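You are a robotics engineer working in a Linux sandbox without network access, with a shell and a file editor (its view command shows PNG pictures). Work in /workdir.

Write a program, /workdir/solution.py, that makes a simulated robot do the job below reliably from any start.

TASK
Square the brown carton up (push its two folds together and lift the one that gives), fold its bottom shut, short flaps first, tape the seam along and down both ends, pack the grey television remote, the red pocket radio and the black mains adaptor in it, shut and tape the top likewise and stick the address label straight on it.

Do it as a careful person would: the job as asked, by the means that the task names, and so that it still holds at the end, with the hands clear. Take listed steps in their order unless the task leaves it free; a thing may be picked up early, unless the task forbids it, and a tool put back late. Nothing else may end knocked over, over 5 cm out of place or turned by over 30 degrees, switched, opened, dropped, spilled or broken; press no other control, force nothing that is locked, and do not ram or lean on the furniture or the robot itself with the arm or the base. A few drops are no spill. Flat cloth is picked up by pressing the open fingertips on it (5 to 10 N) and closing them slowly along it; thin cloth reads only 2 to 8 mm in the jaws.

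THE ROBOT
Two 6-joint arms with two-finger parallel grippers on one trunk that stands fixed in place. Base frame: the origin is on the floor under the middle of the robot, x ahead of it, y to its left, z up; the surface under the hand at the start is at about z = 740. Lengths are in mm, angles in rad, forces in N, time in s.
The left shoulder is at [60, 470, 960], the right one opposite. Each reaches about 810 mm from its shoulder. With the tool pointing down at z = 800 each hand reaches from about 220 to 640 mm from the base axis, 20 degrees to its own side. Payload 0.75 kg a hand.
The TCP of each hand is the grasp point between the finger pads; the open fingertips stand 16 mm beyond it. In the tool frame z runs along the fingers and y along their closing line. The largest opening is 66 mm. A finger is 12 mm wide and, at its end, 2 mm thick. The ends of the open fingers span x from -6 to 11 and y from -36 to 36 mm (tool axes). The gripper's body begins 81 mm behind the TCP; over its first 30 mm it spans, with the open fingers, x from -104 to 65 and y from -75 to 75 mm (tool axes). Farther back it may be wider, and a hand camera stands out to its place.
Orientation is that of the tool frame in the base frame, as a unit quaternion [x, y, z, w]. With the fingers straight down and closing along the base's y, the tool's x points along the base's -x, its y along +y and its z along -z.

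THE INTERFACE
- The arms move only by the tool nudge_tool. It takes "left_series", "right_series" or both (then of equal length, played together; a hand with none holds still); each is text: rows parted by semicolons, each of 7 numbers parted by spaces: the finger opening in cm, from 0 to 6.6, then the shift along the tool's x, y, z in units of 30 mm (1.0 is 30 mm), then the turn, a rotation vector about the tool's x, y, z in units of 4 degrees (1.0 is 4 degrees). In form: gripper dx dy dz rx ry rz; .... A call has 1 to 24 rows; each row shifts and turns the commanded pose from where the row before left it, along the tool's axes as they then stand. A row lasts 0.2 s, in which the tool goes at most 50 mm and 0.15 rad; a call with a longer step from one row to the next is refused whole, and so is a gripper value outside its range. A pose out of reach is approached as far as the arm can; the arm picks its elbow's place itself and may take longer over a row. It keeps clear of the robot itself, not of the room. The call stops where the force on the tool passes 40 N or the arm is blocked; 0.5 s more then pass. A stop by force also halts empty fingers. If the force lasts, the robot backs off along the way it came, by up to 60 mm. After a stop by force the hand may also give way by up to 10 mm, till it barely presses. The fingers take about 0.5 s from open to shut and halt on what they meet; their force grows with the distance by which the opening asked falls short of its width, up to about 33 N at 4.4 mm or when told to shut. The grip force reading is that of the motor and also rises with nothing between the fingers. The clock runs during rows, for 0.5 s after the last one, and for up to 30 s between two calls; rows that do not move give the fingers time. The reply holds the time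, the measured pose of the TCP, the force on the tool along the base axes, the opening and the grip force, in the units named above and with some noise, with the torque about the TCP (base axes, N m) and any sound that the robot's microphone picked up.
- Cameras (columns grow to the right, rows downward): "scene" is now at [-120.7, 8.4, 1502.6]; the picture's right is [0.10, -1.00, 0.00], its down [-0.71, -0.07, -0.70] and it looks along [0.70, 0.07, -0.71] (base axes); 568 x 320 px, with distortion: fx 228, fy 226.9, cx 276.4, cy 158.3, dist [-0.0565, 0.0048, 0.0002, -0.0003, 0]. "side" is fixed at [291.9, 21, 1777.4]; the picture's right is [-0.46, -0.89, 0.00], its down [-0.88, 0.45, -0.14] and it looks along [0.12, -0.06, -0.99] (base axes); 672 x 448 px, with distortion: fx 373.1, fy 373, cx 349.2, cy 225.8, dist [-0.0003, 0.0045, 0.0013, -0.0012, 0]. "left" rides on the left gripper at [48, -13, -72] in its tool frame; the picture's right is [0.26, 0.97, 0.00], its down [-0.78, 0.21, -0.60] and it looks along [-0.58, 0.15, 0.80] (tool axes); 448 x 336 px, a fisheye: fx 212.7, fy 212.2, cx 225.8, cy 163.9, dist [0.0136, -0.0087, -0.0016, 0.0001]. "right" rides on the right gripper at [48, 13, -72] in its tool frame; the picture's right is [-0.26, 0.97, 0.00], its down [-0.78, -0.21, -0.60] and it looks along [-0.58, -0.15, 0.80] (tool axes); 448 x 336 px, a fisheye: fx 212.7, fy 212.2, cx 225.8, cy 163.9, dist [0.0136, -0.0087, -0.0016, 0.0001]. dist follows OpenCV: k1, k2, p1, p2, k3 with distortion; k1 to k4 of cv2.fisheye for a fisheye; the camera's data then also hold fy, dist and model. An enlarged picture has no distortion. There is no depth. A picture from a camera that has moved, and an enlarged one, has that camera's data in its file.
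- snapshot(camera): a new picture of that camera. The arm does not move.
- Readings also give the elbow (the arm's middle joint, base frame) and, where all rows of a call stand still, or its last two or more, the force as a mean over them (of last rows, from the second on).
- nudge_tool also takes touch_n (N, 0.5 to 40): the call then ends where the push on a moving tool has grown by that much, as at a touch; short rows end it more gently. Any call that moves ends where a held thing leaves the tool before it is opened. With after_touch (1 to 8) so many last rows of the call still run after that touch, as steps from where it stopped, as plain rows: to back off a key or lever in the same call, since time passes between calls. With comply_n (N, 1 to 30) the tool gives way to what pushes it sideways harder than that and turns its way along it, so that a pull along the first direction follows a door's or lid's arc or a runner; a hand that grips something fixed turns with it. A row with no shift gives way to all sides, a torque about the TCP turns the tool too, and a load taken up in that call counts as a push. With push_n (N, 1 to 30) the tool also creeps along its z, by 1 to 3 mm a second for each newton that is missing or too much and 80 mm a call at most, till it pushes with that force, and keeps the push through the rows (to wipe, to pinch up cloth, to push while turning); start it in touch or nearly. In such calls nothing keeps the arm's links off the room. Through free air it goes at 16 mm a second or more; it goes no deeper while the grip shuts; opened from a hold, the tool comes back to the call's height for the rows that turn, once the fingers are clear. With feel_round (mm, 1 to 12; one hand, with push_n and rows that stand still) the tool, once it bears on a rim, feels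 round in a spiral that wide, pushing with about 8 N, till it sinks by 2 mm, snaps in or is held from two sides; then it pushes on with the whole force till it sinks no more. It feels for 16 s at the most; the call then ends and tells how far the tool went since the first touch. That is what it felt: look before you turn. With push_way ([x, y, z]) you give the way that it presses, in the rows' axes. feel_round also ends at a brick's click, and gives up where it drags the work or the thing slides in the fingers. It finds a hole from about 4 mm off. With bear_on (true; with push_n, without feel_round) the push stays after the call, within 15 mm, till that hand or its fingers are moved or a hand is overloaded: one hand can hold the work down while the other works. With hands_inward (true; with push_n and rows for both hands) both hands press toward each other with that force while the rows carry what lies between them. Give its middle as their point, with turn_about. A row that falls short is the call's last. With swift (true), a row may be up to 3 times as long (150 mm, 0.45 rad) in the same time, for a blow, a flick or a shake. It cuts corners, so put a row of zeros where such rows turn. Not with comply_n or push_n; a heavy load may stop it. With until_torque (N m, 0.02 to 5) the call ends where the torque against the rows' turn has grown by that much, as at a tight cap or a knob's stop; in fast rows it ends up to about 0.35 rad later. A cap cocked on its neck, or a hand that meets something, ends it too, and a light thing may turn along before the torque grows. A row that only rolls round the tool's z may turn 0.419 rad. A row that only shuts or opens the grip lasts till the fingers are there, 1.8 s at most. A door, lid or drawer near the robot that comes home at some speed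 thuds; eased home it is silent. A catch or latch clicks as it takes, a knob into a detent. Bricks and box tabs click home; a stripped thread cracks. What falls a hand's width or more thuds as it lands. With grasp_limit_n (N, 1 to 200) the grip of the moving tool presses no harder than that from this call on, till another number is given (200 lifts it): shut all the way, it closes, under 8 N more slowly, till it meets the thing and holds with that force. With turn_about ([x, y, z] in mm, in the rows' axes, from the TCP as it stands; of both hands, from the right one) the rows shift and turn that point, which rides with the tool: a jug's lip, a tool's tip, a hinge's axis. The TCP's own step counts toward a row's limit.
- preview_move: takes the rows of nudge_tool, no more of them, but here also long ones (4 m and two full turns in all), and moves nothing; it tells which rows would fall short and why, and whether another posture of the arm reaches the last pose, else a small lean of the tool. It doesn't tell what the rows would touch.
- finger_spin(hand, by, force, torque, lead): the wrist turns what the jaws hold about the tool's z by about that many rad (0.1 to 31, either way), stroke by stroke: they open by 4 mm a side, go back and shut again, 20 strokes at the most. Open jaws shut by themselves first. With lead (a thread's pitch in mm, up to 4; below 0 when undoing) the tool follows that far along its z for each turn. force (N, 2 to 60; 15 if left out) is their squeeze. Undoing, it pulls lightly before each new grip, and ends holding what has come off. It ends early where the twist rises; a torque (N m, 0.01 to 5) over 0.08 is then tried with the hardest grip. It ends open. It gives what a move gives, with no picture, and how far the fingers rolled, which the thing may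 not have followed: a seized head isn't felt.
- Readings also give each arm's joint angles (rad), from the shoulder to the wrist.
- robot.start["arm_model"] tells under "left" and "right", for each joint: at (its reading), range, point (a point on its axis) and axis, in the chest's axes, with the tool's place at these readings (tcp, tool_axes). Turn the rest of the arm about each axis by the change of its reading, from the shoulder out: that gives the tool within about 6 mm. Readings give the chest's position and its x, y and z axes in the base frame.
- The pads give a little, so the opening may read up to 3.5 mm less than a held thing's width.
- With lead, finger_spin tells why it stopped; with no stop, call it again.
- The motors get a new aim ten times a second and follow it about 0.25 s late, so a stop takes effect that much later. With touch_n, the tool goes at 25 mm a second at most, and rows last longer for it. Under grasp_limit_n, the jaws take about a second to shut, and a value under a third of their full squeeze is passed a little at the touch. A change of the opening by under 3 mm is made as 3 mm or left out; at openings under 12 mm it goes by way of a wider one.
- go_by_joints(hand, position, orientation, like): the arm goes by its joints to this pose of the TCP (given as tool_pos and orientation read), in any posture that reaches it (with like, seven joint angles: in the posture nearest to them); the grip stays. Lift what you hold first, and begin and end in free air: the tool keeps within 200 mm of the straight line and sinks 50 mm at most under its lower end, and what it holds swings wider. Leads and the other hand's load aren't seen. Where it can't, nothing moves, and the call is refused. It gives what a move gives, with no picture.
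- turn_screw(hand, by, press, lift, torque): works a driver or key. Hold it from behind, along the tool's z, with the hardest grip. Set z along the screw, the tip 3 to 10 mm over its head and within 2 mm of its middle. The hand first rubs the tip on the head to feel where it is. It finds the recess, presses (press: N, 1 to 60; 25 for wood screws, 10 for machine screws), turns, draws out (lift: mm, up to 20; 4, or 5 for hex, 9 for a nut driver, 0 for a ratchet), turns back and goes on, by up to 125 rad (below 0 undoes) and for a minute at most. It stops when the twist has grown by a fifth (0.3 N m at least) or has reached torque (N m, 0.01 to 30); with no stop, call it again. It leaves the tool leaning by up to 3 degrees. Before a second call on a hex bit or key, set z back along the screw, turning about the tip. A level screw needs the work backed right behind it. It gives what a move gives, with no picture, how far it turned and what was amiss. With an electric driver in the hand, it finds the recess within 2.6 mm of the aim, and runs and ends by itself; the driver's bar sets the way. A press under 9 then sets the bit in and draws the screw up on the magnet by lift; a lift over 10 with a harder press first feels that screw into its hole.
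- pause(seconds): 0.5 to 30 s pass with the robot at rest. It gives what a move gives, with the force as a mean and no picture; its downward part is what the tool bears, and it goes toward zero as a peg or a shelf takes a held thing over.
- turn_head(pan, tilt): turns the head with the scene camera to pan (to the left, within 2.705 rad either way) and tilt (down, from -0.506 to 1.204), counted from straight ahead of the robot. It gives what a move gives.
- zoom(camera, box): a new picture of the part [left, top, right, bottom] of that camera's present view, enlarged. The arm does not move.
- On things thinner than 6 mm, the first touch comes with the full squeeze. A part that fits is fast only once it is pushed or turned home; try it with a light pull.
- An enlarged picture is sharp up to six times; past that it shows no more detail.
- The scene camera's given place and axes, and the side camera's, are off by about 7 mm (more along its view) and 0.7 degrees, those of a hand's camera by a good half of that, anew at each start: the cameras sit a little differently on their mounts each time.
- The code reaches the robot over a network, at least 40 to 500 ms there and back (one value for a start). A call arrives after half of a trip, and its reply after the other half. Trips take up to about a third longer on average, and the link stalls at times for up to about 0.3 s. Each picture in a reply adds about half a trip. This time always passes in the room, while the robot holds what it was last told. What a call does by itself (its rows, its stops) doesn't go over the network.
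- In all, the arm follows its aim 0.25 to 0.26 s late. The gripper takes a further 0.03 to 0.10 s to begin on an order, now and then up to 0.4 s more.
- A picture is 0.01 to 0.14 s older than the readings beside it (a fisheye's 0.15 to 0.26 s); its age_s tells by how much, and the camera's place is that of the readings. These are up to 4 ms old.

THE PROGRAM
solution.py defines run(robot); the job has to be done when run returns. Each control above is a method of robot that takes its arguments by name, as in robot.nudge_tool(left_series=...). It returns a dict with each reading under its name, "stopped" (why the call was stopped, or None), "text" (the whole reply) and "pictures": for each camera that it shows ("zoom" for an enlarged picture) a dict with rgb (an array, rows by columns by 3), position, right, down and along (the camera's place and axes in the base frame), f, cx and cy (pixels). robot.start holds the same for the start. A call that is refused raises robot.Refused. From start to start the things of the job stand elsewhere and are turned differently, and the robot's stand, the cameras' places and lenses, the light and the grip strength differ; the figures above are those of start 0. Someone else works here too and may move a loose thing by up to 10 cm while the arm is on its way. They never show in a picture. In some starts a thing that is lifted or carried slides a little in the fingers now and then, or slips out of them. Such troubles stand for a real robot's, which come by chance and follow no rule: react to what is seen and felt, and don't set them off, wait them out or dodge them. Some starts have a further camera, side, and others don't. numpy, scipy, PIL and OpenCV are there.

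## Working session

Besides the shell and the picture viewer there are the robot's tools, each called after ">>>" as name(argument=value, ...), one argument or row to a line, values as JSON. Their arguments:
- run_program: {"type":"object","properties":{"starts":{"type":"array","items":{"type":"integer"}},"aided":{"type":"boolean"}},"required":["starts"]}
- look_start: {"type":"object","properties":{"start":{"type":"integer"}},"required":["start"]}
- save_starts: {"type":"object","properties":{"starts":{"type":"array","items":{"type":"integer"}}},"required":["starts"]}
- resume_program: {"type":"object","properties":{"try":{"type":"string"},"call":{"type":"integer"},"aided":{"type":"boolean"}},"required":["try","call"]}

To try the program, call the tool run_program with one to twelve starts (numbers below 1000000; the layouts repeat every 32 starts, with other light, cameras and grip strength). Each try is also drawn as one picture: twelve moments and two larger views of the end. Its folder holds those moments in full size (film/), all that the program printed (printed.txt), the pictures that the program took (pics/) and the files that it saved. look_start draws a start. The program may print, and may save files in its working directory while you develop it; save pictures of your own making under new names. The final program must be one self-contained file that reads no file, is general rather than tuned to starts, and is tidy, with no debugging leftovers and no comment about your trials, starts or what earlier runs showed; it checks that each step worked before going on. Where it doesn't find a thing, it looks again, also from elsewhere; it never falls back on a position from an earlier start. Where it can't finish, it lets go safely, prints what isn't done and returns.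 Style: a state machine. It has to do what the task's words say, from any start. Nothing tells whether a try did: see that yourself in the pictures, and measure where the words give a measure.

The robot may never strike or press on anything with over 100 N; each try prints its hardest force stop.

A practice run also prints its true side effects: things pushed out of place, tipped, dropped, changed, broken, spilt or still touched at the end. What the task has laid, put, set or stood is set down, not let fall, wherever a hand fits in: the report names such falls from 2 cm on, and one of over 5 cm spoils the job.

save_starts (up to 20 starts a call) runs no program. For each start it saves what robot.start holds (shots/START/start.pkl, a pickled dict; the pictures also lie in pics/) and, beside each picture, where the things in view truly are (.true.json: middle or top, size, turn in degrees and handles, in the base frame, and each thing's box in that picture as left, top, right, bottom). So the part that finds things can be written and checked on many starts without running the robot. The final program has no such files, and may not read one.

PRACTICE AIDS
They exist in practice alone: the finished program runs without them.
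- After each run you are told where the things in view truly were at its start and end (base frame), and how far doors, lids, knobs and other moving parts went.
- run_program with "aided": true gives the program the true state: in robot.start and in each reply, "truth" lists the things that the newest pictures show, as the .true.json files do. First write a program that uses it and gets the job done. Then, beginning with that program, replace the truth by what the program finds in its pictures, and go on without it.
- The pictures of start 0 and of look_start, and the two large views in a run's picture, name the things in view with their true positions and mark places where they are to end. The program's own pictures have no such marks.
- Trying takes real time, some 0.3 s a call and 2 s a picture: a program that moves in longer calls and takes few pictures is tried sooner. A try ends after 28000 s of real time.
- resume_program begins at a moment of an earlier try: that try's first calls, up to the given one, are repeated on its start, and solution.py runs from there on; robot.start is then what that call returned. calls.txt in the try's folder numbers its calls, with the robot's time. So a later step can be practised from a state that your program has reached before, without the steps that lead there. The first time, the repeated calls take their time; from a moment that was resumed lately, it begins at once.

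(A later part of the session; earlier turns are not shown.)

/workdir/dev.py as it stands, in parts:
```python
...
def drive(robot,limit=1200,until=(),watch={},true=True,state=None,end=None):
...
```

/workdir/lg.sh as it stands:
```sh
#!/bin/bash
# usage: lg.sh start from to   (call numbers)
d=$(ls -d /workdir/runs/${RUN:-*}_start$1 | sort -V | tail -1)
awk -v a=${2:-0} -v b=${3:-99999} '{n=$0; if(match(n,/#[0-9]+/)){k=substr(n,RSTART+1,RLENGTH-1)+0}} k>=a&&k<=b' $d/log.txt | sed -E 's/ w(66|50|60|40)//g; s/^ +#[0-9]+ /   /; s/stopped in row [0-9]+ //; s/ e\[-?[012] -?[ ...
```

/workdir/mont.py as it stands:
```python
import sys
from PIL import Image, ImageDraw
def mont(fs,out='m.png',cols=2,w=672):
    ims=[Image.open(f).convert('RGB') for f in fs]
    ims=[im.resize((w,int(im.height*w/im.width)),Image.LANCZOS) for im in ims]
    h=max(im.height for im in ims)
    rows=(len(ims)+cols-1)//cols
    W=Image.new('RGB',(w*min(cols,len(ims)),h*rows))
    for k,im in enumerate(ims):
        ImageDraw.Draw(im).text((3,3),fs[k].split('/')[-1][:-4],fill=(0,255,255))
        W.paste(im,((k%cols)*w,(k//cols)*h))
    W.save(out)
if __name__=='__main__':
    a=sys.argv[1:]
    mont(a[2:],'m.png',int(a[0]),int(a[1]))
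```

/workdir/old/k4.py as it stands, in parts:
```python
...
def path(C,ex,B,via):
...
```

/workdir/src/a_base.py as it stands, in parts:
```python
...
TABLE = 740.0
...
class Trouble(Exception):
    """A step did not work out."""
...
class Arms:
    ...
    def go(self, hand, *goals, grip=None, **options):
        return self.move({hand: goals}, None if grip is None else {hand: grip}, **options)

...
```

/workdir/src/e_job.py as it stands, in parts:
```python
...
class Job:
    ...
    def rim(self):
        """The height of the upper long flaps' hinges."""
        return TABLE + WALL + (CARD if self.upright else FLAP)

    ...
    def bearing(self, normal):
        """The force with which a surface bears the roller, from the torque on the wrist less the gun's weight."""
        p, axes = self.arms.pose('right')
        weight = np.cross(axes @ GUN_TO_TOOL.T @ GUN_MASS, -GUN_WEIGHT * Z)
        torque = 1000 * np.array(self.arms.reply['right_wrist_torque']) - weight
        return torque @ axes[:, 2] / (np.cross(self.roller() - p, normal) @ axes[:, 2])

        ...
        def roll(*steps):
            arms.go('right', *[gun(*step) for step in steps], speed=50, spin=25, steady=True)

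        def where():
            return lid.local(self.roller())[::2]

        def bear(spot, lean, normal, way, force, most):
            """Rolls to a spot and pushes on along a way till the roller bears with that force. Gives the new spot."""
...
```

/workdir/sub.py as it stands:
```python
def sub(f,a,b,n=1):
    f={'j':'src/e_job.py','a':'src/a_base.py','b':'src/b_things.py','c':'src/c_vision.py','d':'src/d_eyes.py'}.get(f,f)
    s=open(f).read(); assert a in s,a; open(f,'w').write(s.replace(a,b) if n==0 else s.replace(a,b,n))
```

View /workdir/m.png

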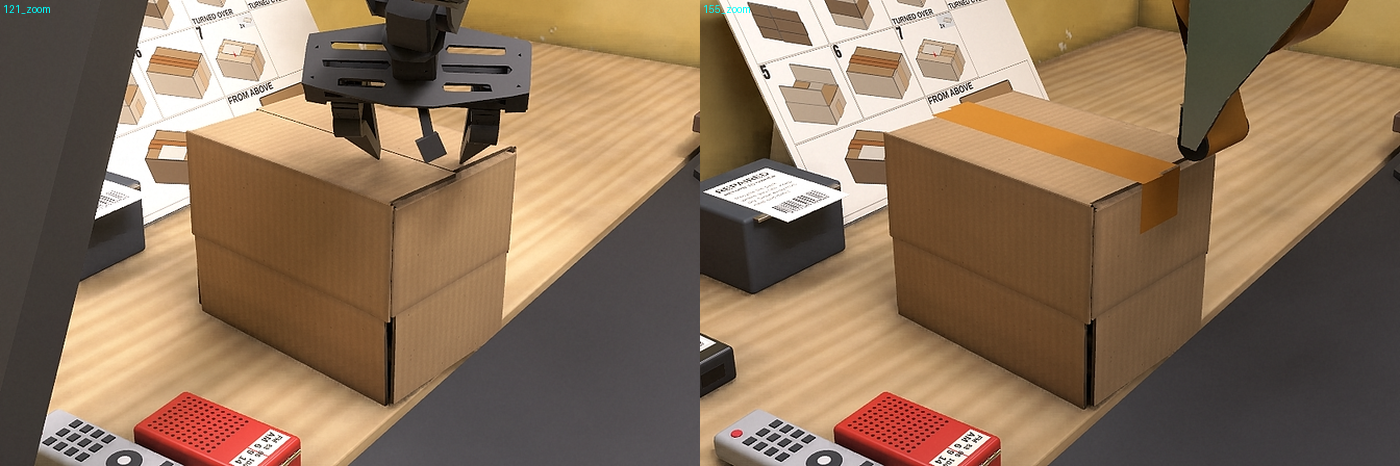

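```bash
cd /workdir && cat > t.py <<'EOF'
from sub import sub
sub('j','''        roll((far, -8, 15), (far, 20, 15))
        roll((min(far, 92) - 4, 20, 15))
        top = bear((min(far, 92) - 4, 0), 15, Z, (0, -1), 5, 10)[1]
''','''        far = min(far, 98)
        roll((far, -20, 15))
        for top in range(0, 28, 4):
            roll((far - 3, top, 15))
            if self.bearing(lid.u) < 1.5:
                break
        top = bear((far - 10, top - 16), 15, Z, (0, -1), 5, 14)[1]
''')
sub('j',"arms.go('right', (p + (self.rim() + 50 - TABLE) * Z, axes))","arms.go('right', (p + (self.rim() + 50 - TABLE) * Z, axes))")
EOF
python t.py; cat > solution.py <<'EOF'
import sys; sys.path.insert(0,'/workdir')
from dev import *
def run(robot):
    drive(robot,600,until=('spread',),watch={'turn_over':(600,'side')})
EOF
```

```text
(no output)
```

>>> resume_program(
  try="034_start13",
  call=93,
  aided=true,
)

```text
start 13: the program ran to its end; ended at 191 s after 15 calls; force stops 0; side effects: parcel back bottom is still touched; parcel front bottom is still touched; parcel gun is still touched; picture: runs/037_start13/film.png
truly, at the start (base frame, mm): brown carton middle [383.0, -131.0, 742.0], turned -88.0 degrees; grey television remote middle [367.0, 111.0, 750.0], turned -88.0 degrees; brown carton inside top [343.0, -132.0, 818.0], turned -88.0 degrees; red pocket radio middle [323.0, 44.0, 754.0], turned 89.0 degrees; black mains adaptor middle [545.0, 80.0, 755.0], turned -90.0 degrees; address label middle [629.0, -100.0, 815.0], turned -90.0 degrees; brown carton back wall middle [388.0, -280.0, 751.0], turned to 178.0 degrees (shut 90.0, open 0.0); brown carton back bottom flap middle [304.0, -283.0, 751.0], turned to 0.0 degrees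 (shut 90.0, open 0.0); brown carton front bottom flap middle [299.0, -133.0, 742.0], turned to 0.0 degrees (shut 90.0, open 0.0); brown carton left wall middle [381.0, -96.0, 748.0], turned to 2.0 degrees (shut 90.0, open 0.0); brown carton back top flap middle [471.0, -278.0, 751.0], turned to 0.0 degrees (shut 90.0, open 0.0); brown carton right bottom flap middle [309.0, -318.0, 744.0], turned to -0.0 degrees (shut 90.0, open 0.0); brown carton left bottom flap middle [302.0, -98.0, 748.0], turned to 0.0 degrees (shut 90.0, open 0.0); brown carton front top flap middle [466.0, -128.0, 742.0], turned to 0.0 degrees (shut 90.0, open 0.0); brown carton left top flap middle [461.0, -93.0, 748.0], turned to 0.0 degrees (shut 90.0, open 0.0); label feeder middle [655.0, -100.0, 777.0], turned -90.0 degrees
truly, at the end (base frame, mm): brown carton middle [371.0, -81.0, 861.0], turned 172.0 degrees; grey television remote middle [367.0, 111.0, 750.0], turned -88.0 degrees; brown carton inside top [360.0, -157.0, 901.0], turned 172.0 degrees; red pocket radio middle [321.0, 58.0, 754.0], turned 92.0 degrees; black mains adaptor middle [545.0, 80.0, 755.0], turned -90.0 degrees; address label middle [629.0, -100.0, 815.0], turned -90.0 degrees; brown carton right bottom flap middle [289.0, -146.0, 903.0], turned to 90.2 degrees (shut 90.0, open 0.0); brown carton right wall middle [251.0, -142.0, 861.0], turned to 91.7 degrees (shut 90.0, open 0.0); brown carton front bottom flap middle [365.0, -119.0, 907.0], turned to 90.3 degrees (shut 90.0, open 0.0); red tape gun middle [534.0, -181.0, 1021.0], turned 70.0 degrees; brown carton back bottom flap middle [359.0, -196.0, 907.0], turned to 90.3 degrees (shut 90.0, open 0.0); brown carton back wall middle [354.0, -234.0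, 862.0], turned to 88.3 degrees (shut 90.0, open 0.0); brown carton right top flap middle [252.0, -142.0, 781.0], turned to 0.1 degrees (shut 90.0, open 0.0); brown carton left bottom flap middle [435.0, -169.0, 903.0], turned to 90.2 degrees (shut 90.0, open 0.0); brown carton front top flap middle [371.0, -84.0, 778.0], turned to 3.0 degrees (shut 90.0, open 0.0); brown carton left wall middle [473.0, -174.0, 862.0], turned to 91.7 degrees (shut 90.0, open 0.0)
truly, parts that move: brown carton back wall turns from 90 (shut) to 0 (open) degrees: 178 at the start, 88.3 to 178 on the way, 88.3 at the end; brown carton back bottom flap turns from 90 (shut) to 0 (open) degrees: 0 at the start, 0 to 90.3 on the way, 90.3 at the end; brown carton front bottom flap turns from 90 (shut) to 0 (open) degrees: 0 at the start, 0 to 90.3 on the way, 90.3 at the end; brown carton left wall turns from 90 (shut) to 0 (open) degrees: 2 at the start, 2 to 91.7 on the way, 91.7 at the end; brown carton back top flap turns from 90 (shut) to 0 (open) degrees: 0 at the start, -1.1 to 0 on the way, -1 at the end; brown carton right bottom flap turns from 90 (shut) to 0 (open) degrees: -0 at the start, -0 to 90.2 on the way, 90.2 at the end; brown carton left bottom flap turns from 90 (shut) to 0 (open) degrees: 0 at the start, 0 to 90.2 on the way, 90.2 at the end; brown carton front top flap turns from 90 (shut) to 0 (open) degrees: 0 at the start, 0 to 3.2 on the way, 3 at the end
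```

```bash
cd /workdir && ./lg.sh 13 | cut -c1-190 | sed -E 's/tape:[0-9]+ //' | awk 'NR<22 || /==|heard|STOP/ || !/gun\[/ || /return/'; python mont.py 4 480 $(ls runs/037_start13/pics/*zoom.png | tail -12)
```

```text
resumed /workdir/state/034_start13_93.pkl
== tape call 93 t 174
#95 gun[-3 4 -4] a0 T-0.01 d12 |R[144 -1 -50] e[-2 2 -11] F[4 1 1] w22 || in[360 -158 901] y-8 sq92 ft3
#96 gun[-3 5 -3] a0 T-0.02 d6 |R[135 0 -57] e[2 2 -8] F[21 4 -13] w22
#97 gun[-1 12 -3] a2 T-0.67 d42 |R[116 -2 -52] e[7 -5 0] F[23 4 -11] w22
   heard: rip
#98 gun[1 16 -3] a3 T-0.85 d53 |R[114 -1 -21] e[9 -4 1] F[22 2 -12] w22
   heard: rip
#99 gun[-0 22 -4] a5 T-0.85 d55 |R[108 -3 -4] e[6 -4 -2] F[22 3 -10] w23
#100 gun[0 22 -4] a5 T-0.88 d59 |R[108 -3 -3] e[7 -4 -4] F[7 -0 -13] w23 || in[360 -157 901] y-8 sq92 ft3
   heard: rip
#101 gun[1 22 -5] a5 T-0.65 d42 |R[106 -3 6] e[6 -4 -0] F[3 -2 -12] w23
#102 gun[0 22 -5] a5 T-0.28 d27 |R[101 -2 10] e[5 -3 -1] F[-0 -1 -12] w23
#103 gun[1 21 -5] a4 T-0.07 d15 |R[99 -1 16] e[4 -2 -1] F[-0 -1 -13] w23
#104 gun[0 20 -3] a4 T-0.53 d33 |R[103 1 8] e[7 -5 12] F[10 2 7] w22
#105 gun[0 20 -4] a4 T-0.44 d26 |R[103 2 8] e[6 -8 22] F[11 1 11] w22
   heard: rip
#106 gun[1 25 -6] a6 T-0.69 d43 |R[103 -0 -10] e[7 -6 7] F[8 -0 2] w23
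#107 gun[4 49 -8] a13 T-1.10 d65 |R[81 -5 -15] e[9 -9 3] F[24 2 -9] w25
#108 gun[3 49 -7] a13 T-1.03 d64 |R[79 -2 -17] e[7 -7 8] F[10 -1 4] w25
Traceback (most recent call last):  File "/workdir/src/e_job.py", line 237, in tapejob.Trouble: the roller is not on the lid
```

View /workdir/m.png

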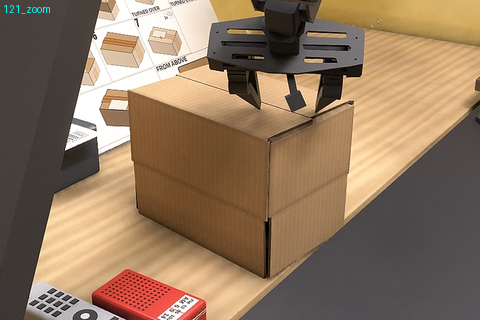

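```bash
cd /workdir && cat > t.py <<'EOF'
from sub import sub
sub('j','''        far = min(far, 98)
        roll((far, -20, 15))
        for top in range(0, 28, 4):
            roll((far - 3, top, 15))
            if self.bearing(lid.u) < 1.5:
                break
        top = bear((far - 10, top - 16), 15, Z, (0, -1), 5, 14)[1]
''','''        roll((far, -20, 15))
        for top in range(2, 30, 4):
            roll((far, top, 15))
            if self.bearing(lid.u) < 1.5:
                break
        roll((far - 18, top, 15))
        top = bear((far - 24, top - 18), 15, Z, (0, -1), 5, 12)[1]
''')
sub('j',"top = bear((60, top), 15, Z, (0, -1), 5, 6)[1]\n        if where()[1] < 0:\n            raise Trouble('the roller is not on the lid')","if where()[1] < 0:\n            raise Trouble('the roller is not on the lid')\n        top = bear((55, top), 15, Z, (0, -1), 5, 6)[1]")
EOF
python t.py
```

```text
(no output)
```

>>> resume_program(
  try="034_start13",
  call=93,
  aided=true,
)

```text
start 13: the program ran to its end; ended at 187 s after 11 calls; force stops 0; side effects: parcel back bottom is still touched; parcel front bottom is still touched; parcel gun is still touched; picture: runs/038_start13/film.png
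truly, at the start (base frame, mm): brown carton middle [383.0, -131.0, 742.0], turned -88.0 degrees; grey television remote middle [367.0, 111.0, 750.0], turned -88.0 degrees; brown carton inside top [343.0, -132.0, 818.0], turned -88.0 degrees; red pocket radio middle [323.0, 44.0, 754.0], turned 89.0 degrees; black mains adaptor middle [545.0, 80.0, 755.0], turned -90.0 degrees; address label middle [629.0, -100.0, 815.0], turned -90.0 degrees; brown carton back wall middle [388.0, -280.0, 751.0], turned to 178.0 degrees (shut 90.0, open 0.0); brown carton back bottom flap middle [304.0, -283.0, 751.0], turned to 0.0 degrees (shut 90.0, open 0.0); brown carton front bottom flap middle [299.0, -133.0, 742.0], turned to 0.0 degrees (shut 90.0, open 0.0); brown carton left wall middle [381.0, -96.0, 748.0], turned to 2.0 degrees (shut 90.0, open 0.0); brown carton back top flap middle [471.0, -278.0, 751.0], turned to 0.0 degrees (shut 90.0, open 0.0); brown carton right bottom flap middle [309.0, -318.0, 744.0], turned to -0.0 degrees (shut 90.0, open 0.0); brown carton left bottom flap middle [302.0, -98.0, 748.0], turned to 0.0 degrees (shut 90.0, open 0.0); brown carton front top flap middle [466.0, -128.0, 742.0], turned to 0.0 degrees (shut 90.0, open 0.0); brown carton left top flap middle [461.0, -93.0, 748.0], turned to 0.0 degrees (shut 90.0, open 0.0); label feeder middle [655.0, -100.0, 777.0], turned -90.0 degrees
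truly, at the end (base frame, mm): brown carton middle [371.0, -81.0, 861.0], turned 172.0 degrees; grey television remote middle [367.0, 111.0, 750.0], turned -88.0 degrees; brown carton inside top [360.0, -157.0, 901.0], turned 172.0 degrees; red pocket radio middle [321.0, 58.0, 754.0], turned 92.0 degrees; black mains adaptor middle [545.0, 80.0, 755.0], turned -90.0 degrees; address label middle [629.0, -100.0, 815.0], turned -90.0 degrees; brown carton right bottom flap middle [290.0, -146.0, 903.0], turned to 90.2 degrees (shut 90.0, open 0.0); brown carton right wall middle [252.0, -142.0, 861.0], turned to 91.7 degrees (shut 90.0, open 0.0); brown carton front bottom flap middle [365.0, -119.0, 907.0], turned to 90.3 degrees (shut 90.0, open 0.0); red tape gun middle [548.0, -183.0, 1015.0], turned 123.0 degrees; brown carton back bottom flap middle [359.0, -196.0, 907.0], turned to 90.3 degrees (shut 90.0, open 0.0); brown carton back wall middle [354.0, -234.0, 861.0], turned to 88.3 degrees (shut 90.0, open 0.0); brown carton right top flap middle [252.0, -142.0, 781.0], turned to 0.1 degrees (shut 90.0, open 0.0); brown carton left bottom flap middle [435.0, -170.0, 903.0], turned to 90.2 degrees (shut 90.0, open 0.0); brown carton front top flap middle [371.0, -84.0, 778.0], turned to 3.0 degrees (shut 90.0, open 0.0); brown carton left wall middle [473.0, -174.0, 862.0], turned to 91.7 degrees (shut 90.0, open 0.0)
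truly, parts that move: brown carton back wall turns from 90 (shut) to 0 (open) degrees: 178 at the start, 88.3 to 178 on the way, 88.3 at the end; brown carton back bottom flap turns from 90 (shut) to 0 (open) degrees: 0 at the start, 0 to 90.3 on the way, 90.3 at the end; brown carton front bottom flap turns from 90 (shut) to 0 (open) degrees: 0 at the start, 0 to 90.3 on the way, 90.3 at the end; brown carton left wall turns from 90 (shut) to 0 (open) degrees: 2 at the start, 2 to 91.7 on the way, 91.7 at the end; brown carton back top flap turns from 90 (shut) to 0 (open) degrees: 0 at the start, -1.1 to 0 on the way, -1 at the end; brown carton right bottom flap turns from 90 (shut) to 0 (open) degrees: -0 at the start, -0 to 90.2 on the way, 90.2 at the end; brown carton left bottom flap turns from 90 (shut) to 0 (open) degrees: 0 at the start, 0 to 90.2 on the way, 90.2 at the end; brown carton front top flap turns from 90 (shut) to 0 (open) degrees: 0 at the start, 0 to 3.2 on the way, 3 at the end
```

```bash
cd /workdir && ./lg.sh 13 | cut -c1-190 | sed -E 's/tape:[0-9]+ //' | awk 'NR<22 || /==|heard|STOP/ || !/gun\[/ || /return/'; python mont.py 4 480 $(ls runs/038_start13/pics/*zoom.png | tail -12)
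```

```text
resumed /workdir/state/034_start13_93.pkl
== tape call 93 t 174
#95 gun[-3 4 -4] a0 T-0.01 d12 |R[144 -1 -50] e[-2 2 -11] F[4 1 1] w22 || in[360 -158 901] y-8 sq92 ft3
#96 gun[-3 4 -4] a0 T-0.02 d-0 |R[134 0 -56] e[2 2 -8] F[21 4 -13] w22
#97 gun[-1 13 -4] a2 T-0.66 d35 |R[116 -2 -51] e[7 -5 1] F[23 4 -11] w22
   heard: rip
#98 gun[0 13 -4] a3 T-0.57 d36 |R[115 -2 -23] e[8 -4 -2] F[1 -2 -14] w22
#99 gun[-1 13 -4] a2 T-0.64 d47 |R[115 -2 -1] e[6 -4 -1] F[2 -2 -12] w22 || in[360 -157 901] y-8 sq92 ft3
#100 gun[-0 12 -4] a2 T-0.24 d20 |R[110 -1 7] e[5 -2 2] F[0 -1 -12] w22
   heard: rip
#101 gun[1 22 -3] a5 T-0.76 d46 |R[103 -1 10] e[8 -7 8] F[24 2 -5] w22
#102 gun[1 22 -3] a5 T-0.66 d41 |R[102 2 9] e[10 -12 25] F[20 2 13] w23
   heard: rip
#103 gun[2 34 -7] a8 T-0.74 d44 |R[96 -2 -18] e[8 -8 7] F[9 -1 1] w24
#104 gun[2 35 -7] a9 T-0.75 d44 |R[95 -2 -22] e[8 -7 5] F[1 -3 1] w24
Traceback (most recent call last):  File "/workdir/src/e_job.py", line 236, in tapejob.Trouble: the roller is not on the lid
```

View /workdir/m.png

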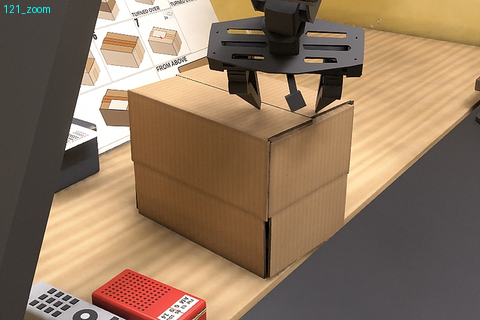

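```bash
cd /workdir && cat > t.py <<'EOF'
from sub import sub
sub('j','''        for top in range(2, 30, 4):
            roll((far, top, 15))
            if self.bearing(lid.u) < 1.5:
                break
        roll((far - 18, top, 15))
        top = bear((far - 24, top - 18), 15, Z, (0, -1), 5, 12)[1]
''','''        top = 6
        for _ in range(12):
            roll((far, top, 15))
            if self.bearing(lid.u) > 1.2:
                top += 3.5
            elif far > 88:
                far, top = far - 10, top + 1
            else:
                break
        top = bear((far - 4, top - 20), 15, Z, (0, -1), 5, 12)[1]
''')
EOF
python t.py
```

```text
(no output)
```

>>> resume_program(
  try="034_start13",
  call=93,
  aided=true,
)

```text
start 13: the program ran to its end; ended at 276 s after 63 calls; force stops 1, the hardest at 44 N; side effects: none; picture: runs/039_start13/film.png
truly, at the start (base frame, mm): brown carton middle [383.0, -131.0, 742.0], turned -88.0 degrees; grey television remote middle [367.0, 111.0, 750.0], turned -88.0 degrees; brown carton inside top [343.0, -132.0, 818.0], turned -88.0 degrees; red pocket radio middle [323.0, 44.0, 754.0], turned 89.0 degrees; black mains adaptor middle [545.0, 80.0, 755.0], turned -90.0 degrees; address label middle [629.0, -100.0, 815.0], turned -90.0 degrees; brown carton back wall middle [388.0, -280.0, 751.0], turned to 178.0 degrees (shut 90.0, open 0.0); brown carton back bottom flap middle [304.0, -283.0, 751.0], turned to 0.0 degrees (shut 90.0, open 0.0); brown carton front bottom flap middle [299.0, -133.0, 742.0], turned to 0.0 degrees (shut 90.0, open 0.0); brown carton left wall middle [381.0, -96.0, 748.0], turned to 2.0 degrees (shut 90.0, open 0.0); brown carton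 back top flap middle [471.0, -278.0, 751.0], turned to 0.0 degrees (shut 90.0, open 0.0); brown carton right bottom flap middle [309.0, -318.0, 744.0], turned to -0.0 degrees (shut 90.0, open 0.0); brown carton left bottom flap middle [302.0, -98.0, 748.0], turned to 0.0 degrees (shut 90.0, open 0.0); brown carton front top flap middle [466.0, -128.0, 742.0], turned to 0.0 degrees (shut 90.0, open 0.0); brown carton left top flap middle [461.0, -93.0, 748.0], turned to 0.0 degrees (shut 90.0, open 0.0); label feeder middle [655.0, -100.0, 777.0], turned -90.0 degrees
truly, at the end (base frame, mm): brown carton middle [415.0, -101.0, 861.0], turned 170.0 degrees; grey television remote middle [367.0, 111.0, 750.0], turned -88.0 degrees; brown carton inside top [402.0, -176.0, 901.0], turned 170.0 degrees; red pocket radio middle [321.0, 58.0, 754.0], turned 92.0 degrees; black mains adaptor middle [545.0, 80.0, 755.0], turned -90.0 degrees; address label middle [629.0, -100.0, 815.0], turned -90.0 degrees; red tape gun middle [458.0, -506.0, 769.0], turned 10.0 degrees; brown carton back wall middle [394.0, -253.0, 861.0], turned to 88.2 degrees (shut 90.0, open 0.0); brown carton back bottom flap middle [401.0, -215.0, 907.0], turned to 90.1 degrees (shut 90.0, open 0.0); brown carton right bottom flap middle [332.0, -163.0, 903.0], turned to 89.9 degrees (shut 90.0, open 0.0); brown carton left bottom flap middle [477.0, -191.0, 903.0], turned to 89.9 degrees (shut 90.0, open 0.0); brown carton back top flap middle [394.0, -253.0, 778.0], turned to 0.0 degrees (shut 90.0, open 0.0); brown carton right wall middle [294.0, -158.0, 861.0], turned to 91.8 degrees (shut 90.0, open 0.0); brown carton front bottom flap middle [409.0, -138.0, 907.0], turned to 90.2 degrees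 (shut 90.0, open 0.0)
truly, parts that move: brown carton back wall turns from 90 (shut) to 0 (open) degrees: 178 at the start, 88.2 to 178 on the way, 88.2 at the end; brown carton back bottom flap turns from 90 (shut) to 0 (open) degrees: 0 at the start, 0 to 90.3 on the way, 90.1 at the end; brown carton front bottom flap turns from 90 (shut) to 0 (open) degrees: 0 at the start, 0 to 90.3 on the way, 90.2 at the end; brown carton left wall turns from 90 (shut) to 0 (open) degrees: 2 at the start, 2 to 2 on the way, 2 at the end; brown carton back top flap turns from 90 (shut) to 0 (open) degrees: 0 at the start, -1.4 to 2.7 on the way, 0 at the end; brown carton right bottom flap turns from 90 (shut) to 0 (open) degrees: -0 at the start, -0 to 90.3 on the way, 89.9 at the end; brown carton left bottom flap turns from 90 (shut) to 0 (open) degrees: 0 at the start, 0 to 89.9 on the way, 89.9 at the end; brown carton front top flap turns from 90 (shut) to 0 (open) degrees: 0 at the start, -1.3 to 3.5 on the way, 0.2 at the end
```

```bash
cd /workdir && ./lg.sh 13 | cut -c1-190 | sed -E 's/tape:[0-9]+ //' | awk 'NR<22 || /==|heard|STOP/ || !/gun\[/ || /return/'; python mont.py 4 480 $(ls runs/039_start13/pics/*zoom.png | tail -12)
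```

```text
resumed /workdir/state/034_start13_93.pkl
== tape call 93 t 174
#95 gun[-3 4 -4] a0 T-0.01 d12 |R[144 -1 -50] e[-2 2 -11] F[4 1 1] w22 || in[360 -158 901] y-8 sq92 ft3
#96 gun[-3 5 -3] a0 T-0.02 d6 |R[135 0 -57] e[2 2 -8] F[21 4 -13] w22
#97 gun[-1 12 -3] a2 T-0.67 d42 |R[116 -2 -52] e[7 -5 0] F[23 4 -11] w22
   heard: rip
#98 gun[-1 13 -4] a3 T-0.66 d37 |R[115 -2 -24] e[8 -4 -2] F[2 -2 -14] w22
#99 gun[-0 12 -4] a2 T-0.33 d16 |R[110 -3 7] e[5 -3 2] F[0 -2 -11] w22 || in[360 -157 901] y-8 sq92 ft3
#100 gun[-0 13 -4] a3 T-0.26 d17 |R[109 -2 8] e[5 -2 -1] F[-0 -1 -13] w22
#101 gun[-1 14 -3] a3 T-0.07 d5 |R[106 -1 12] e[4 -0 -2] F[0 -1 -13] w22
#102 gun[-1 8 -4] a1 T0.04 d-3 |R[96 -2 12] e[4 -0 -3] F[19 4 -9] w22
#103 gun[-1 9 -4] a1 T0.02 d-4 |R[85 -0 14] e[3 1 -2] F[20 5 -9] w22
   heard: snap, rip
#104 gun[-2 4 -4] a-0 T0.51 d-35 |R[80 2 10] e[3 -3 14] F[5 1 8] w22
   heard: rip
#105 gun[-3 -1 -4] a-1 T0.42 d-33 |R[55 1 9] e[3 -3 12] F[16 3 -2] w22
   heard: rip
#106 gun[-2 1 -3] a-1 T0.42 d-25 |R[37 4 9] e[4 -1 13] F[14 4 -2] w22
   heard: rip
#107 |L[287 -153 956] e[-3 2 -4] F[0 1 -8] || in[360 -157 901] y-8 sq92 ft4
#108 |L[393 -101 926] e[-0 3 1] F[2 -5 6] w20 || in[360 -157 901] y-8 sq92 ft3
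#109 |L[395 -105 915] F[2 -2 9] w20 || in[360 -159 901] y-8 sq92 ft2
#110 |L[394 -104 915] F[3 -6 20] w20
   heard: rip, rip
   heard: rip
   heard: rip
   heard: rip
   heard: rip
   heard: rip
   heard: snap
#125 |L[396 -103 980] e[1 2 -5] F[0 1 -8] w20 || in[359 -155 901] y-8 sq92
#126 |L[331 398 1055] e[2 -3 1] F[10 -3 5]
== return_gun call 127 t 225
#128 return_gun:280 gun[-3 -8 -6] a-4 T0.18 d6 |R[464 -421 1179] e[-2 -0 -7] F[-14 6 -5] w22
#129 return_gun:281 gun[-3 -9 -5] a-4 T0.06 d-11 |R[464 -421 980] F[-12 5 2] w22
#130 return_gun:282 gun[-3 -9 -6] a-4 T0.02 d-5 |R[465 -421 967] F[-12 5 3] w22
#131 return_gun:283 gun[1 -1 0] a-1 T0.13 d-5 |R[394 -535 748] e[1 3 -0] F[8 0 14] w22
#132 return_gun:284 |R[394 -536 746] F[-1 0 4]
#133 return_gun:285 |R[395 -538 836] e[2 0 -3] F[-3 1 -7]
#134 return_gun:286 |R[325 -538 1056] e[-4 0 2] F[11 -3 6]
== turn_over call 135 t 243
#137 turn_over:305 |L[377 -25 948] F[-12 12 1] |R[340 -285 946] F[3 -2 6]
#139 turn_over:306 |L[373 -49 839] F[-8 10 5] |R[342 -260 839] e[-3 0 1] F[-3 -1 6]
#141 turn_over:307 |L[372 -66 836] F[-11 12 6] |R[347 -243 836] F[-9 -4 6]
#143 turn_over:308 |L[379 -74 830] e[10 7 -7] F[-12 25 5] |R[351 -235 833] e[2 -6 -4] F[-12 -14 7] || in[360 -151 901] y-8 sq92
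   STOP (right hand): the force on the tool passed its limit at 44 N (the readin
#146 turn_over:309 |L[398 -91 868] F[4 -3 -8] |R[368 -246 900] F[4 -0 -7] || in[406 -168 901] y-9 sq92
#148 turn_over:310 |L[405 -100 843] e[17 2 32] F[-12 24 6] |R[367 -251 819] e[4 -2 9] F[-11 -12 6] || in[402 -182 907] y-10 t95 sq92
#150 turn_over:311 |L[397 -77 842] e[4 -7 31] F[15 -14 -8] |R[361 -277 821] e[5 2 11] F[10 1 -11] || in[402 -176 901] y-10 sq92
#152 turn_over:312 |L[400 -46 970] e[2 -0 26] F[1 -2 -7] |R[350 -305 954] e[-2 -1 10] F[1 2 -8]
#154 turn_over:313 |L[326 406 1069] e[-3 5 14] F[11 -3 5] |R[326 -540 1063] e[-4 -2 8] F[0 1 -9]
== spread call 156 t 275
```

```bash
cd /workdir; ls; wc -l src/*.py dev.py; cat src/a_base.py
```

```text
__pycache__
cal
dev.py
dry.py
lag
last.sh
lay.py
lg.sh
lib.py
m.png
m2.png
mont.py
old
pics
plot.py
runs
shots
solution.py
src
start0
state
sub.py
summary.txt
t.py
tidy.sh
util.py
  327 src/a_base.py
   37 src/b_things.py
  376 src/e_job.py
  113 dev.py
  853 total
"""Squares, folds, tapes, packs, closes and labels a carton with two arms. Lengths in mm, base frame."""
import cv2
import numpy as np
from scipy.spatial.transform import Rotation

# ---------------------------------------------------------------- geometry

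DEG = np.pi / 180
X, Y, Z = np.eye(3)
TABLE = 740.0
HANDS = ('left', 'right')


class Trouble(Exception):
    """A step did not work out."""


def unit(v):
    return np.asarray(v, float) / np.linalg.norm(v)


def sind(a):
    return np.sin(a * DEG)


def cosd(a):
    return np.cos(a * DEG)


def rot(axis, degrees):
    return Rotation.from_rotvec(unit(axis) * degrees * DEG).as_matrix()


def heading(degrees):
    return np.array([cosd(degrees), sind(degrees), 0.0])


def azimuth(v):
    return np.arctan2(v[1], v[0]) / DEG


def wrap(a, period=360):
    return (a + period / 2) % period - period / 2


def at_height(p, z):
    return np.array([p[0], p[1], z], float)


def frame(z, y):
    """Tool axes with the fingers along z, closing as nearly as possible along y."""
    z = unit(z)
    y = unit(y - z * (y @ z))
    return np.stack([np.cross(y, z), y, z], 1)


def leaning(towards, tilt, closing):
    """Tool axes with the fingers down, their tips leading by tilt degrees in a level direction."""
    return frame(-Z * cosd(tilt) + towards * sind(tilt), closing)


def by_tip(tip, axes):
    """The tool pose that puts the fingertips' end at a point."""
    return tip - 16 * axes[:, 2], axes


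# ---------------------------------------------------------------- kinematics

UPPER, FORE, TOOL, BEND = 305.9, 300.0, 200.0, 0.1974
LIMITS = np.array([[-3.05, 3.05], [-1.81, 1.22], [0.035, 3.10], [-3.05, 3.05], [-1.83, 2.19], [-3.05, 3.05]])
SHOULDER = {'left': np.array([60.0, 470, 960]), 'right': np.array([60.0, -470, 960])}
SENSE = {'left': np.array([-1.0, 1, 1, -1, 1, -1]), 'right': np.ones(6)}
STIFFNESS = np.array([250.0, 250, 300, 150, 150, 150])
FLANGE = np.array([[0.0, 0, 1], [0, 1, 0], [-1, 0, 0]])
PARK = {'left': np.array([0.25, -0.3, 1.85, 0, 1.55, 0.25]), 'right': np.array([-0.25, -0.3, 1.85, 0, 1.55, -0.25])}


def rx(a):
    c, s = np.cos(a), np.sin(a)
    return np.array([[1, 0, 0], [0, c, -s], [0, s, c]])


def ry(a):
    c, s = np.cos(a), np.sin(a)
    return np.array([[c, 0, s], [0, 1, 0], [-s, 0, c]])


def rz(a):
    c, s = np.cos(a), np.sin(a)
    return np.array([[c, -s, 0], [s, c, 0], [0, 0, 1]])


def links(hand, q):
    """Elbow, wrist, tool point and tool axes at these joint angles."""
    q = q * SENSE[hand]
    waist = rz(q[0])
    elbow = SHOULDER[hand] + waist @ ry(q[1] + BEND) @ Z * UPPER
    fore = waist @ ry(q[1] + q[2] - np.pi / 2)
    wrist = elbow + fore @ X * FORE
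    axes = fore @ rx(q[3]) @ ry(q[4]) @ rx(q[5]) @ FLANGE
    return elbow, wrist, wrist + axes[:, 2] * TOOL, axes


def forward(hand, q):
    return links(hand, q)[2:]


def postures(hand, p, axes, spare=2.0):
    """All joint angles that reach a tool pose with some stretch to spare."""
    w = p - axes[:, 2] * TOOL - SHOULDER[hand]
    d = np.linalg.norm(w)
    if not 40 < d < UPPER + FORE - spare:
        return []
    q0 = np.arctan2(w[1], w[0])
    q1 = np.arctan2(np.hypot(w[0], w[1]), w[2]) - np.arccos((UPPER**2 + d * d - FORE**2) / (2 * UPPER * d)) - BEND
    q2 = np.pi - np.arccos((UPPER**2 + FORE**2 - d * d) / (2 * UPPER * FORE)) + BEND
    m = (rz(q0) @ ry(q1 + q2 - np.pi / 2)).T @ axes @ FLANGE.T
    found = [np.array([q0, q1, q2, np.arctan2(s * m[1, 0], -s * m[2, 0]), s * np.arccos(np.clip(m[0, 0], -1, 1)),
                       np.arctan2(s * m[0, 1], s * m[0, 2])]) * SENSE[hand] for s in (1, -1)]
    return [q for q in found if np.all(q > LIMITS[:, 0]) and np.all(q < LIMITS[:, 1])]


def solve(hand, p, axes, near=None):
    found = postures(hand, p, axes)
    if not found:
        raise Trouble('the %s hand does not reach %s' % (hand, np.round(p)))
    return min(found, key=lambda q: abs(q[3]) if near is None else abs(q - near).sum())


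def straight(hand, q, goals, speed=150, spin=40):
    """Joint angles, one set a row, along straight lines through the goal poses."""
    p, axes = forward(hand, q)
    path = []
    for goal, goal_axes in goals:
        turn = Rotation.from_matrix(axes.T @ goal_axes).as_rotvec()
        rows = max(1, int(np.ceil(5 * max(np.linalg.norm(goal - p) / speed, np.linalg.norm(turn) / DEG / spin) - 1e-6)))
        for k in np.arange(1, rows + 1) / rows:
            step = solve(hand, p + (goal - p) * k, axes @ Rotation.from_rotvec(turn * k).as_matrix(), q)
            if abs(step - q).max() > 1.3:
                raise Trouble('the %s wrist cannot follow to %s' % (hand, np.round(goal)))
            q = step
            path.append(q)
        p, axes = goal, goal_axes
    return path


def swing(start, end):
    rows = max(2, int(np.ceil((abs(end - start) / [0.09, 0.09, 0.11, 0.15, 0.13, 0.15]).max())))
    return [start + (end - start) * k / rows for k in range(1, rows + 1)]


def lead(hand, q, way):
    """How far the motors' aim must be ahead of joints that turn this way, against friction and the arm's weight."""
    elbow, wrist, p = [(v - SHOULDER[hand])[:2] / 1000 for v in links(hand, q)[:3]]
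    load = (0.5 * elbow + 0.9 * wrist + 0.6 * p) @ unit(wrist)
    friction = np.array([3.0, 10 + 9 * load, 8.0, 4.5, 4.0, 4.0])
    return (friction * way + [0, -5.6 - 22.3 * load, -3.7, 0, 0, 0]) / 1000


def tip_of(pose):
    return pose[0] + 16 * pose[1][:, 2]


# ---------------------------------------------------------------- arms

class Arms:
    """Moves the arms in true coordinates, given the joints' offsets.

    aim is where a hand is meant to be and sent is what its motors were told. The two differ by the offsets, by the
    lead against friction and by a bias, which makes up for the error that is left or presses on something.
    """

    def __init__(self, robot):
        self.robot = robot
        self.reply = robot.start
        self.offset = {h: np.zeros(6) for h in HANDS}
        self.opening = dict.fromkeys(HANDS, 66.0)
        self.sent, self.aim, self.way, self.bias = {}, {}, {}, {}
        self.adrift = set(HANDS)
        self.sounds = ''
        for h in HANDS:
            self.halted(h)

    def halted(self, hand):
        """After a stop the motors aim at where the hand is."""
        self.sent[hand], self.aim[hand] = self.read(hand), self.joints(hand)
        self.way[hand], self.bias[hand] = np.zeros(6), np.zeros(6)

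    def call(self, control, **arguments):
        try:
            reply = getattr(self.robot, control)(**arguments)
        except self.robot.Refused as refusal:
            raise Trouble('%s was refused: %s' % (control, refusal))
        if 'left_tool_pos' in reply:
            self.reply = reply
        self.sounds += ''.join(line for line in reply['text'].splitlines() if line.startswith('heard'))
        return reply

    def heard(self, sound):
        """Whether this was heard since the last time of asking."""
        sounds, self.sounds = self.sounds, ''
        return sound in sounds

    def read(self, hand):
        return np.delete(np.array(self.reply[hand + '_joint angles'], float), 2)

    def joints(self, hand):
        return self.read(hand) + self.offset[hand]

    def pose(self, hand):
        return forward(hand, self.joints(hand))

    def tip(self, hand):
        return tip_of(self.pose(hand))

    def target(self, hand):
        return forward(hand, self.aim[hand])

    def width(self, hand):
        return self.reply[hand + '_width']

    def play(self, paths, grips=None, steady=False, bias=None):
        """Runs joint paths together. The bias fades to the given one, or to none, unless steady. False after a stop."""
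        rows = max(map(len, paths.values()))
        told = {}
        for h, path in paths.items():
            final = self.bias[h] if steady else (bias or {}).get(h, np.zeros(6))
            told[h] = [self.sent[h]]
            for i in range(rows):
                q = path[min(i, len(path) - 1)]
                self.way[h] = np.clip(self.way[h] + (q - self.aim[h]) / 0.004, -1, 1)
                self.aim[h] = q
                fade = min(1, (i + 1) / min(rows, 3))
                told[h].append(q - self.offset[h] + lead(h, q, self.way[h]) + self.bias[h] + (final - self.bias[h]) * fade)
            self.bias[h] = final
        self.opening.update(grips or {})
        steps = []
        for i in range(rows):
            parts = 1
            for h, q in told.items():
                (p0, a0), (p1, a1) = forward(h, q[i]), forward(h, q[i + 1])
                parts = max(parts, int(np.ceil(max(np.linalg.norm(p1 - p0) / 47, abs(q[i + 1] - q[i]).max() / 0.2,
                                                   Rotation.from_matrix(a0.T @ a1).magnitude() / 0.145))))
            steps += [{h: q[i] + (q[i + 1] - q[i]) * k / parts for h, q in told.items()} for k in range(1, parts + 1)]
        for first in range(0, len(steps), 24):
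            batch = steps[first:first + 24]
            series = {h + '_series': self.series(h, [step[h] for step in batch]) for h in paths}
            if self.call('nudge_tool', **series)['stopped']:
                for h in paths:
                    self.halted(h)
                return False
            self.sent.update(batch[-1])
        return True

    def series(self, hand, path):
        p, axes = forward(hand, self.sent[hand])
        rows = []
        for q in path:
            p1, axes1 = forward(hand, q)
            step = np.r_[axes.T @ (p1 - p) / 30, Rotation.from_matrix(axes.T @ axes1).as_rotvec() / DEG / 4]
            rows.append('%.2f ' % (self.opening[hand] / 10) + ' '.join('%.5f' % v for v in step))
            p, axes = p1, axes1
        return ';'.join(rows)

    def move(self, goals, grips=None, speed=150, spin=35, **options):
        """Straight lines through {hand: poses}. Lists of equal length keep in step."""
        legs = {h: [] for h in goals}
        for i in range(max(map(len, goals.values()))):
            leg = {h: straight(h, legs[h][-1] if legs[h] else self.aim[h], [g[min(i, len(g) - 1)]], speed, spin)
                   for h, g in goals.items()}
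            rows = max(map(len, leg.values()))
            for h, path in leg.items():
                known = np.array([legs[h][-1] if legs[h] else self.aim[h]] + path)
                when = np.arange(1, rows + 1) / rows * len(path)
                legs[h] += list(np.stack([np.interp(when, np.arange(len(known)), column) for column in known.T], 1))
        return self.play(legs, grips, **options)

    def go(self, hand, *goals, grip=None, **options):
        return self.move({hand: goals}, None if grip is None else {hand: grip}, **options)

    def shift(self, hand, by, **options):
        p, axes = self.target(hand)
        return self.go(hand, (p + by, axes), **options)

    def fly(self, goals, grips=None):
        """Joint moves through free air to {hand: pose}."""
        return self.play({h: swing(self.aim[h], solve(h, *pose)) for h, pose in goals.items()}, grips)

    def creep(self, goals, grips=None, speed=60):
        """Goes from where the hands really are through {hand: poses}, so that the error so far is made up for."""
        for h in goals:
            self.aim[h] = self.joints(h)
            self.bias[h] = self.sent[h] - self.read(h) - lead(h, self.aim[h], self.way[h])
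        return self.move(goals, grips, speed=speed, steady=True)

    def settle(self, *hands, within=2.0, tries=2):
        wanted = {h: self.target(h) for h in hands}
        for _ in range(tries):
            off = {h: [pose] for h, pose in wanted.items() if np.linalg.norm(self.pose(h)[0] - pose[0]) > within}
            if not off or not self.creep(off):
                return

    def press(self, forces):
        """Leans on what the fingertips touch with about {hand: force in N}, for as long as the moves are steady."""
        bias = {}
        for h, force in forces.items():
            q = self.aim[h] = self.joints(h)
            torque = np.array([(tip_of(forward(h, q + step)) - self.tip(h)) @ force for step in np.eye(6) / 1000])
            self.way[h] = np.clip(self.way[h] + torque, -1, 1)
            bias[h] = torque / STIFFNESS
        return self.play({h: [self.aim[h]] * 3 for h in forces}, bias=bias)

    def grip(self, hand, opening, rows=3):
        return self.play({hand: [self.aim[hand]] * rows}, {hand: opening}, steady=True)

    def park(self, *hands):
        """Swings open hands out of the way. The first time, a move to a given pose makes the motors' aim known."""
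        hands = hands or HANDS
        self.play({h: swing(self.aim[h], PARK[h]) for h in hands}, dict.fromkeys(hands, 66))
        for h in self.adrift.intersection(hands):
            sent = PARK[h] - self.offset[h]
            p, axes = forward(h, sent)
            self.call('go_by_joints', hand=h, position=p.tolist(), orientation=Rotation.from_matrix(axes).as_quat().tolist(),
                      like=np.insert(sent, 2, 0).tolist())
            self.halted(h)
            self.sent[h], self.aim[h] = sent, PARK[h]
            self.adrift.remove(h)
```

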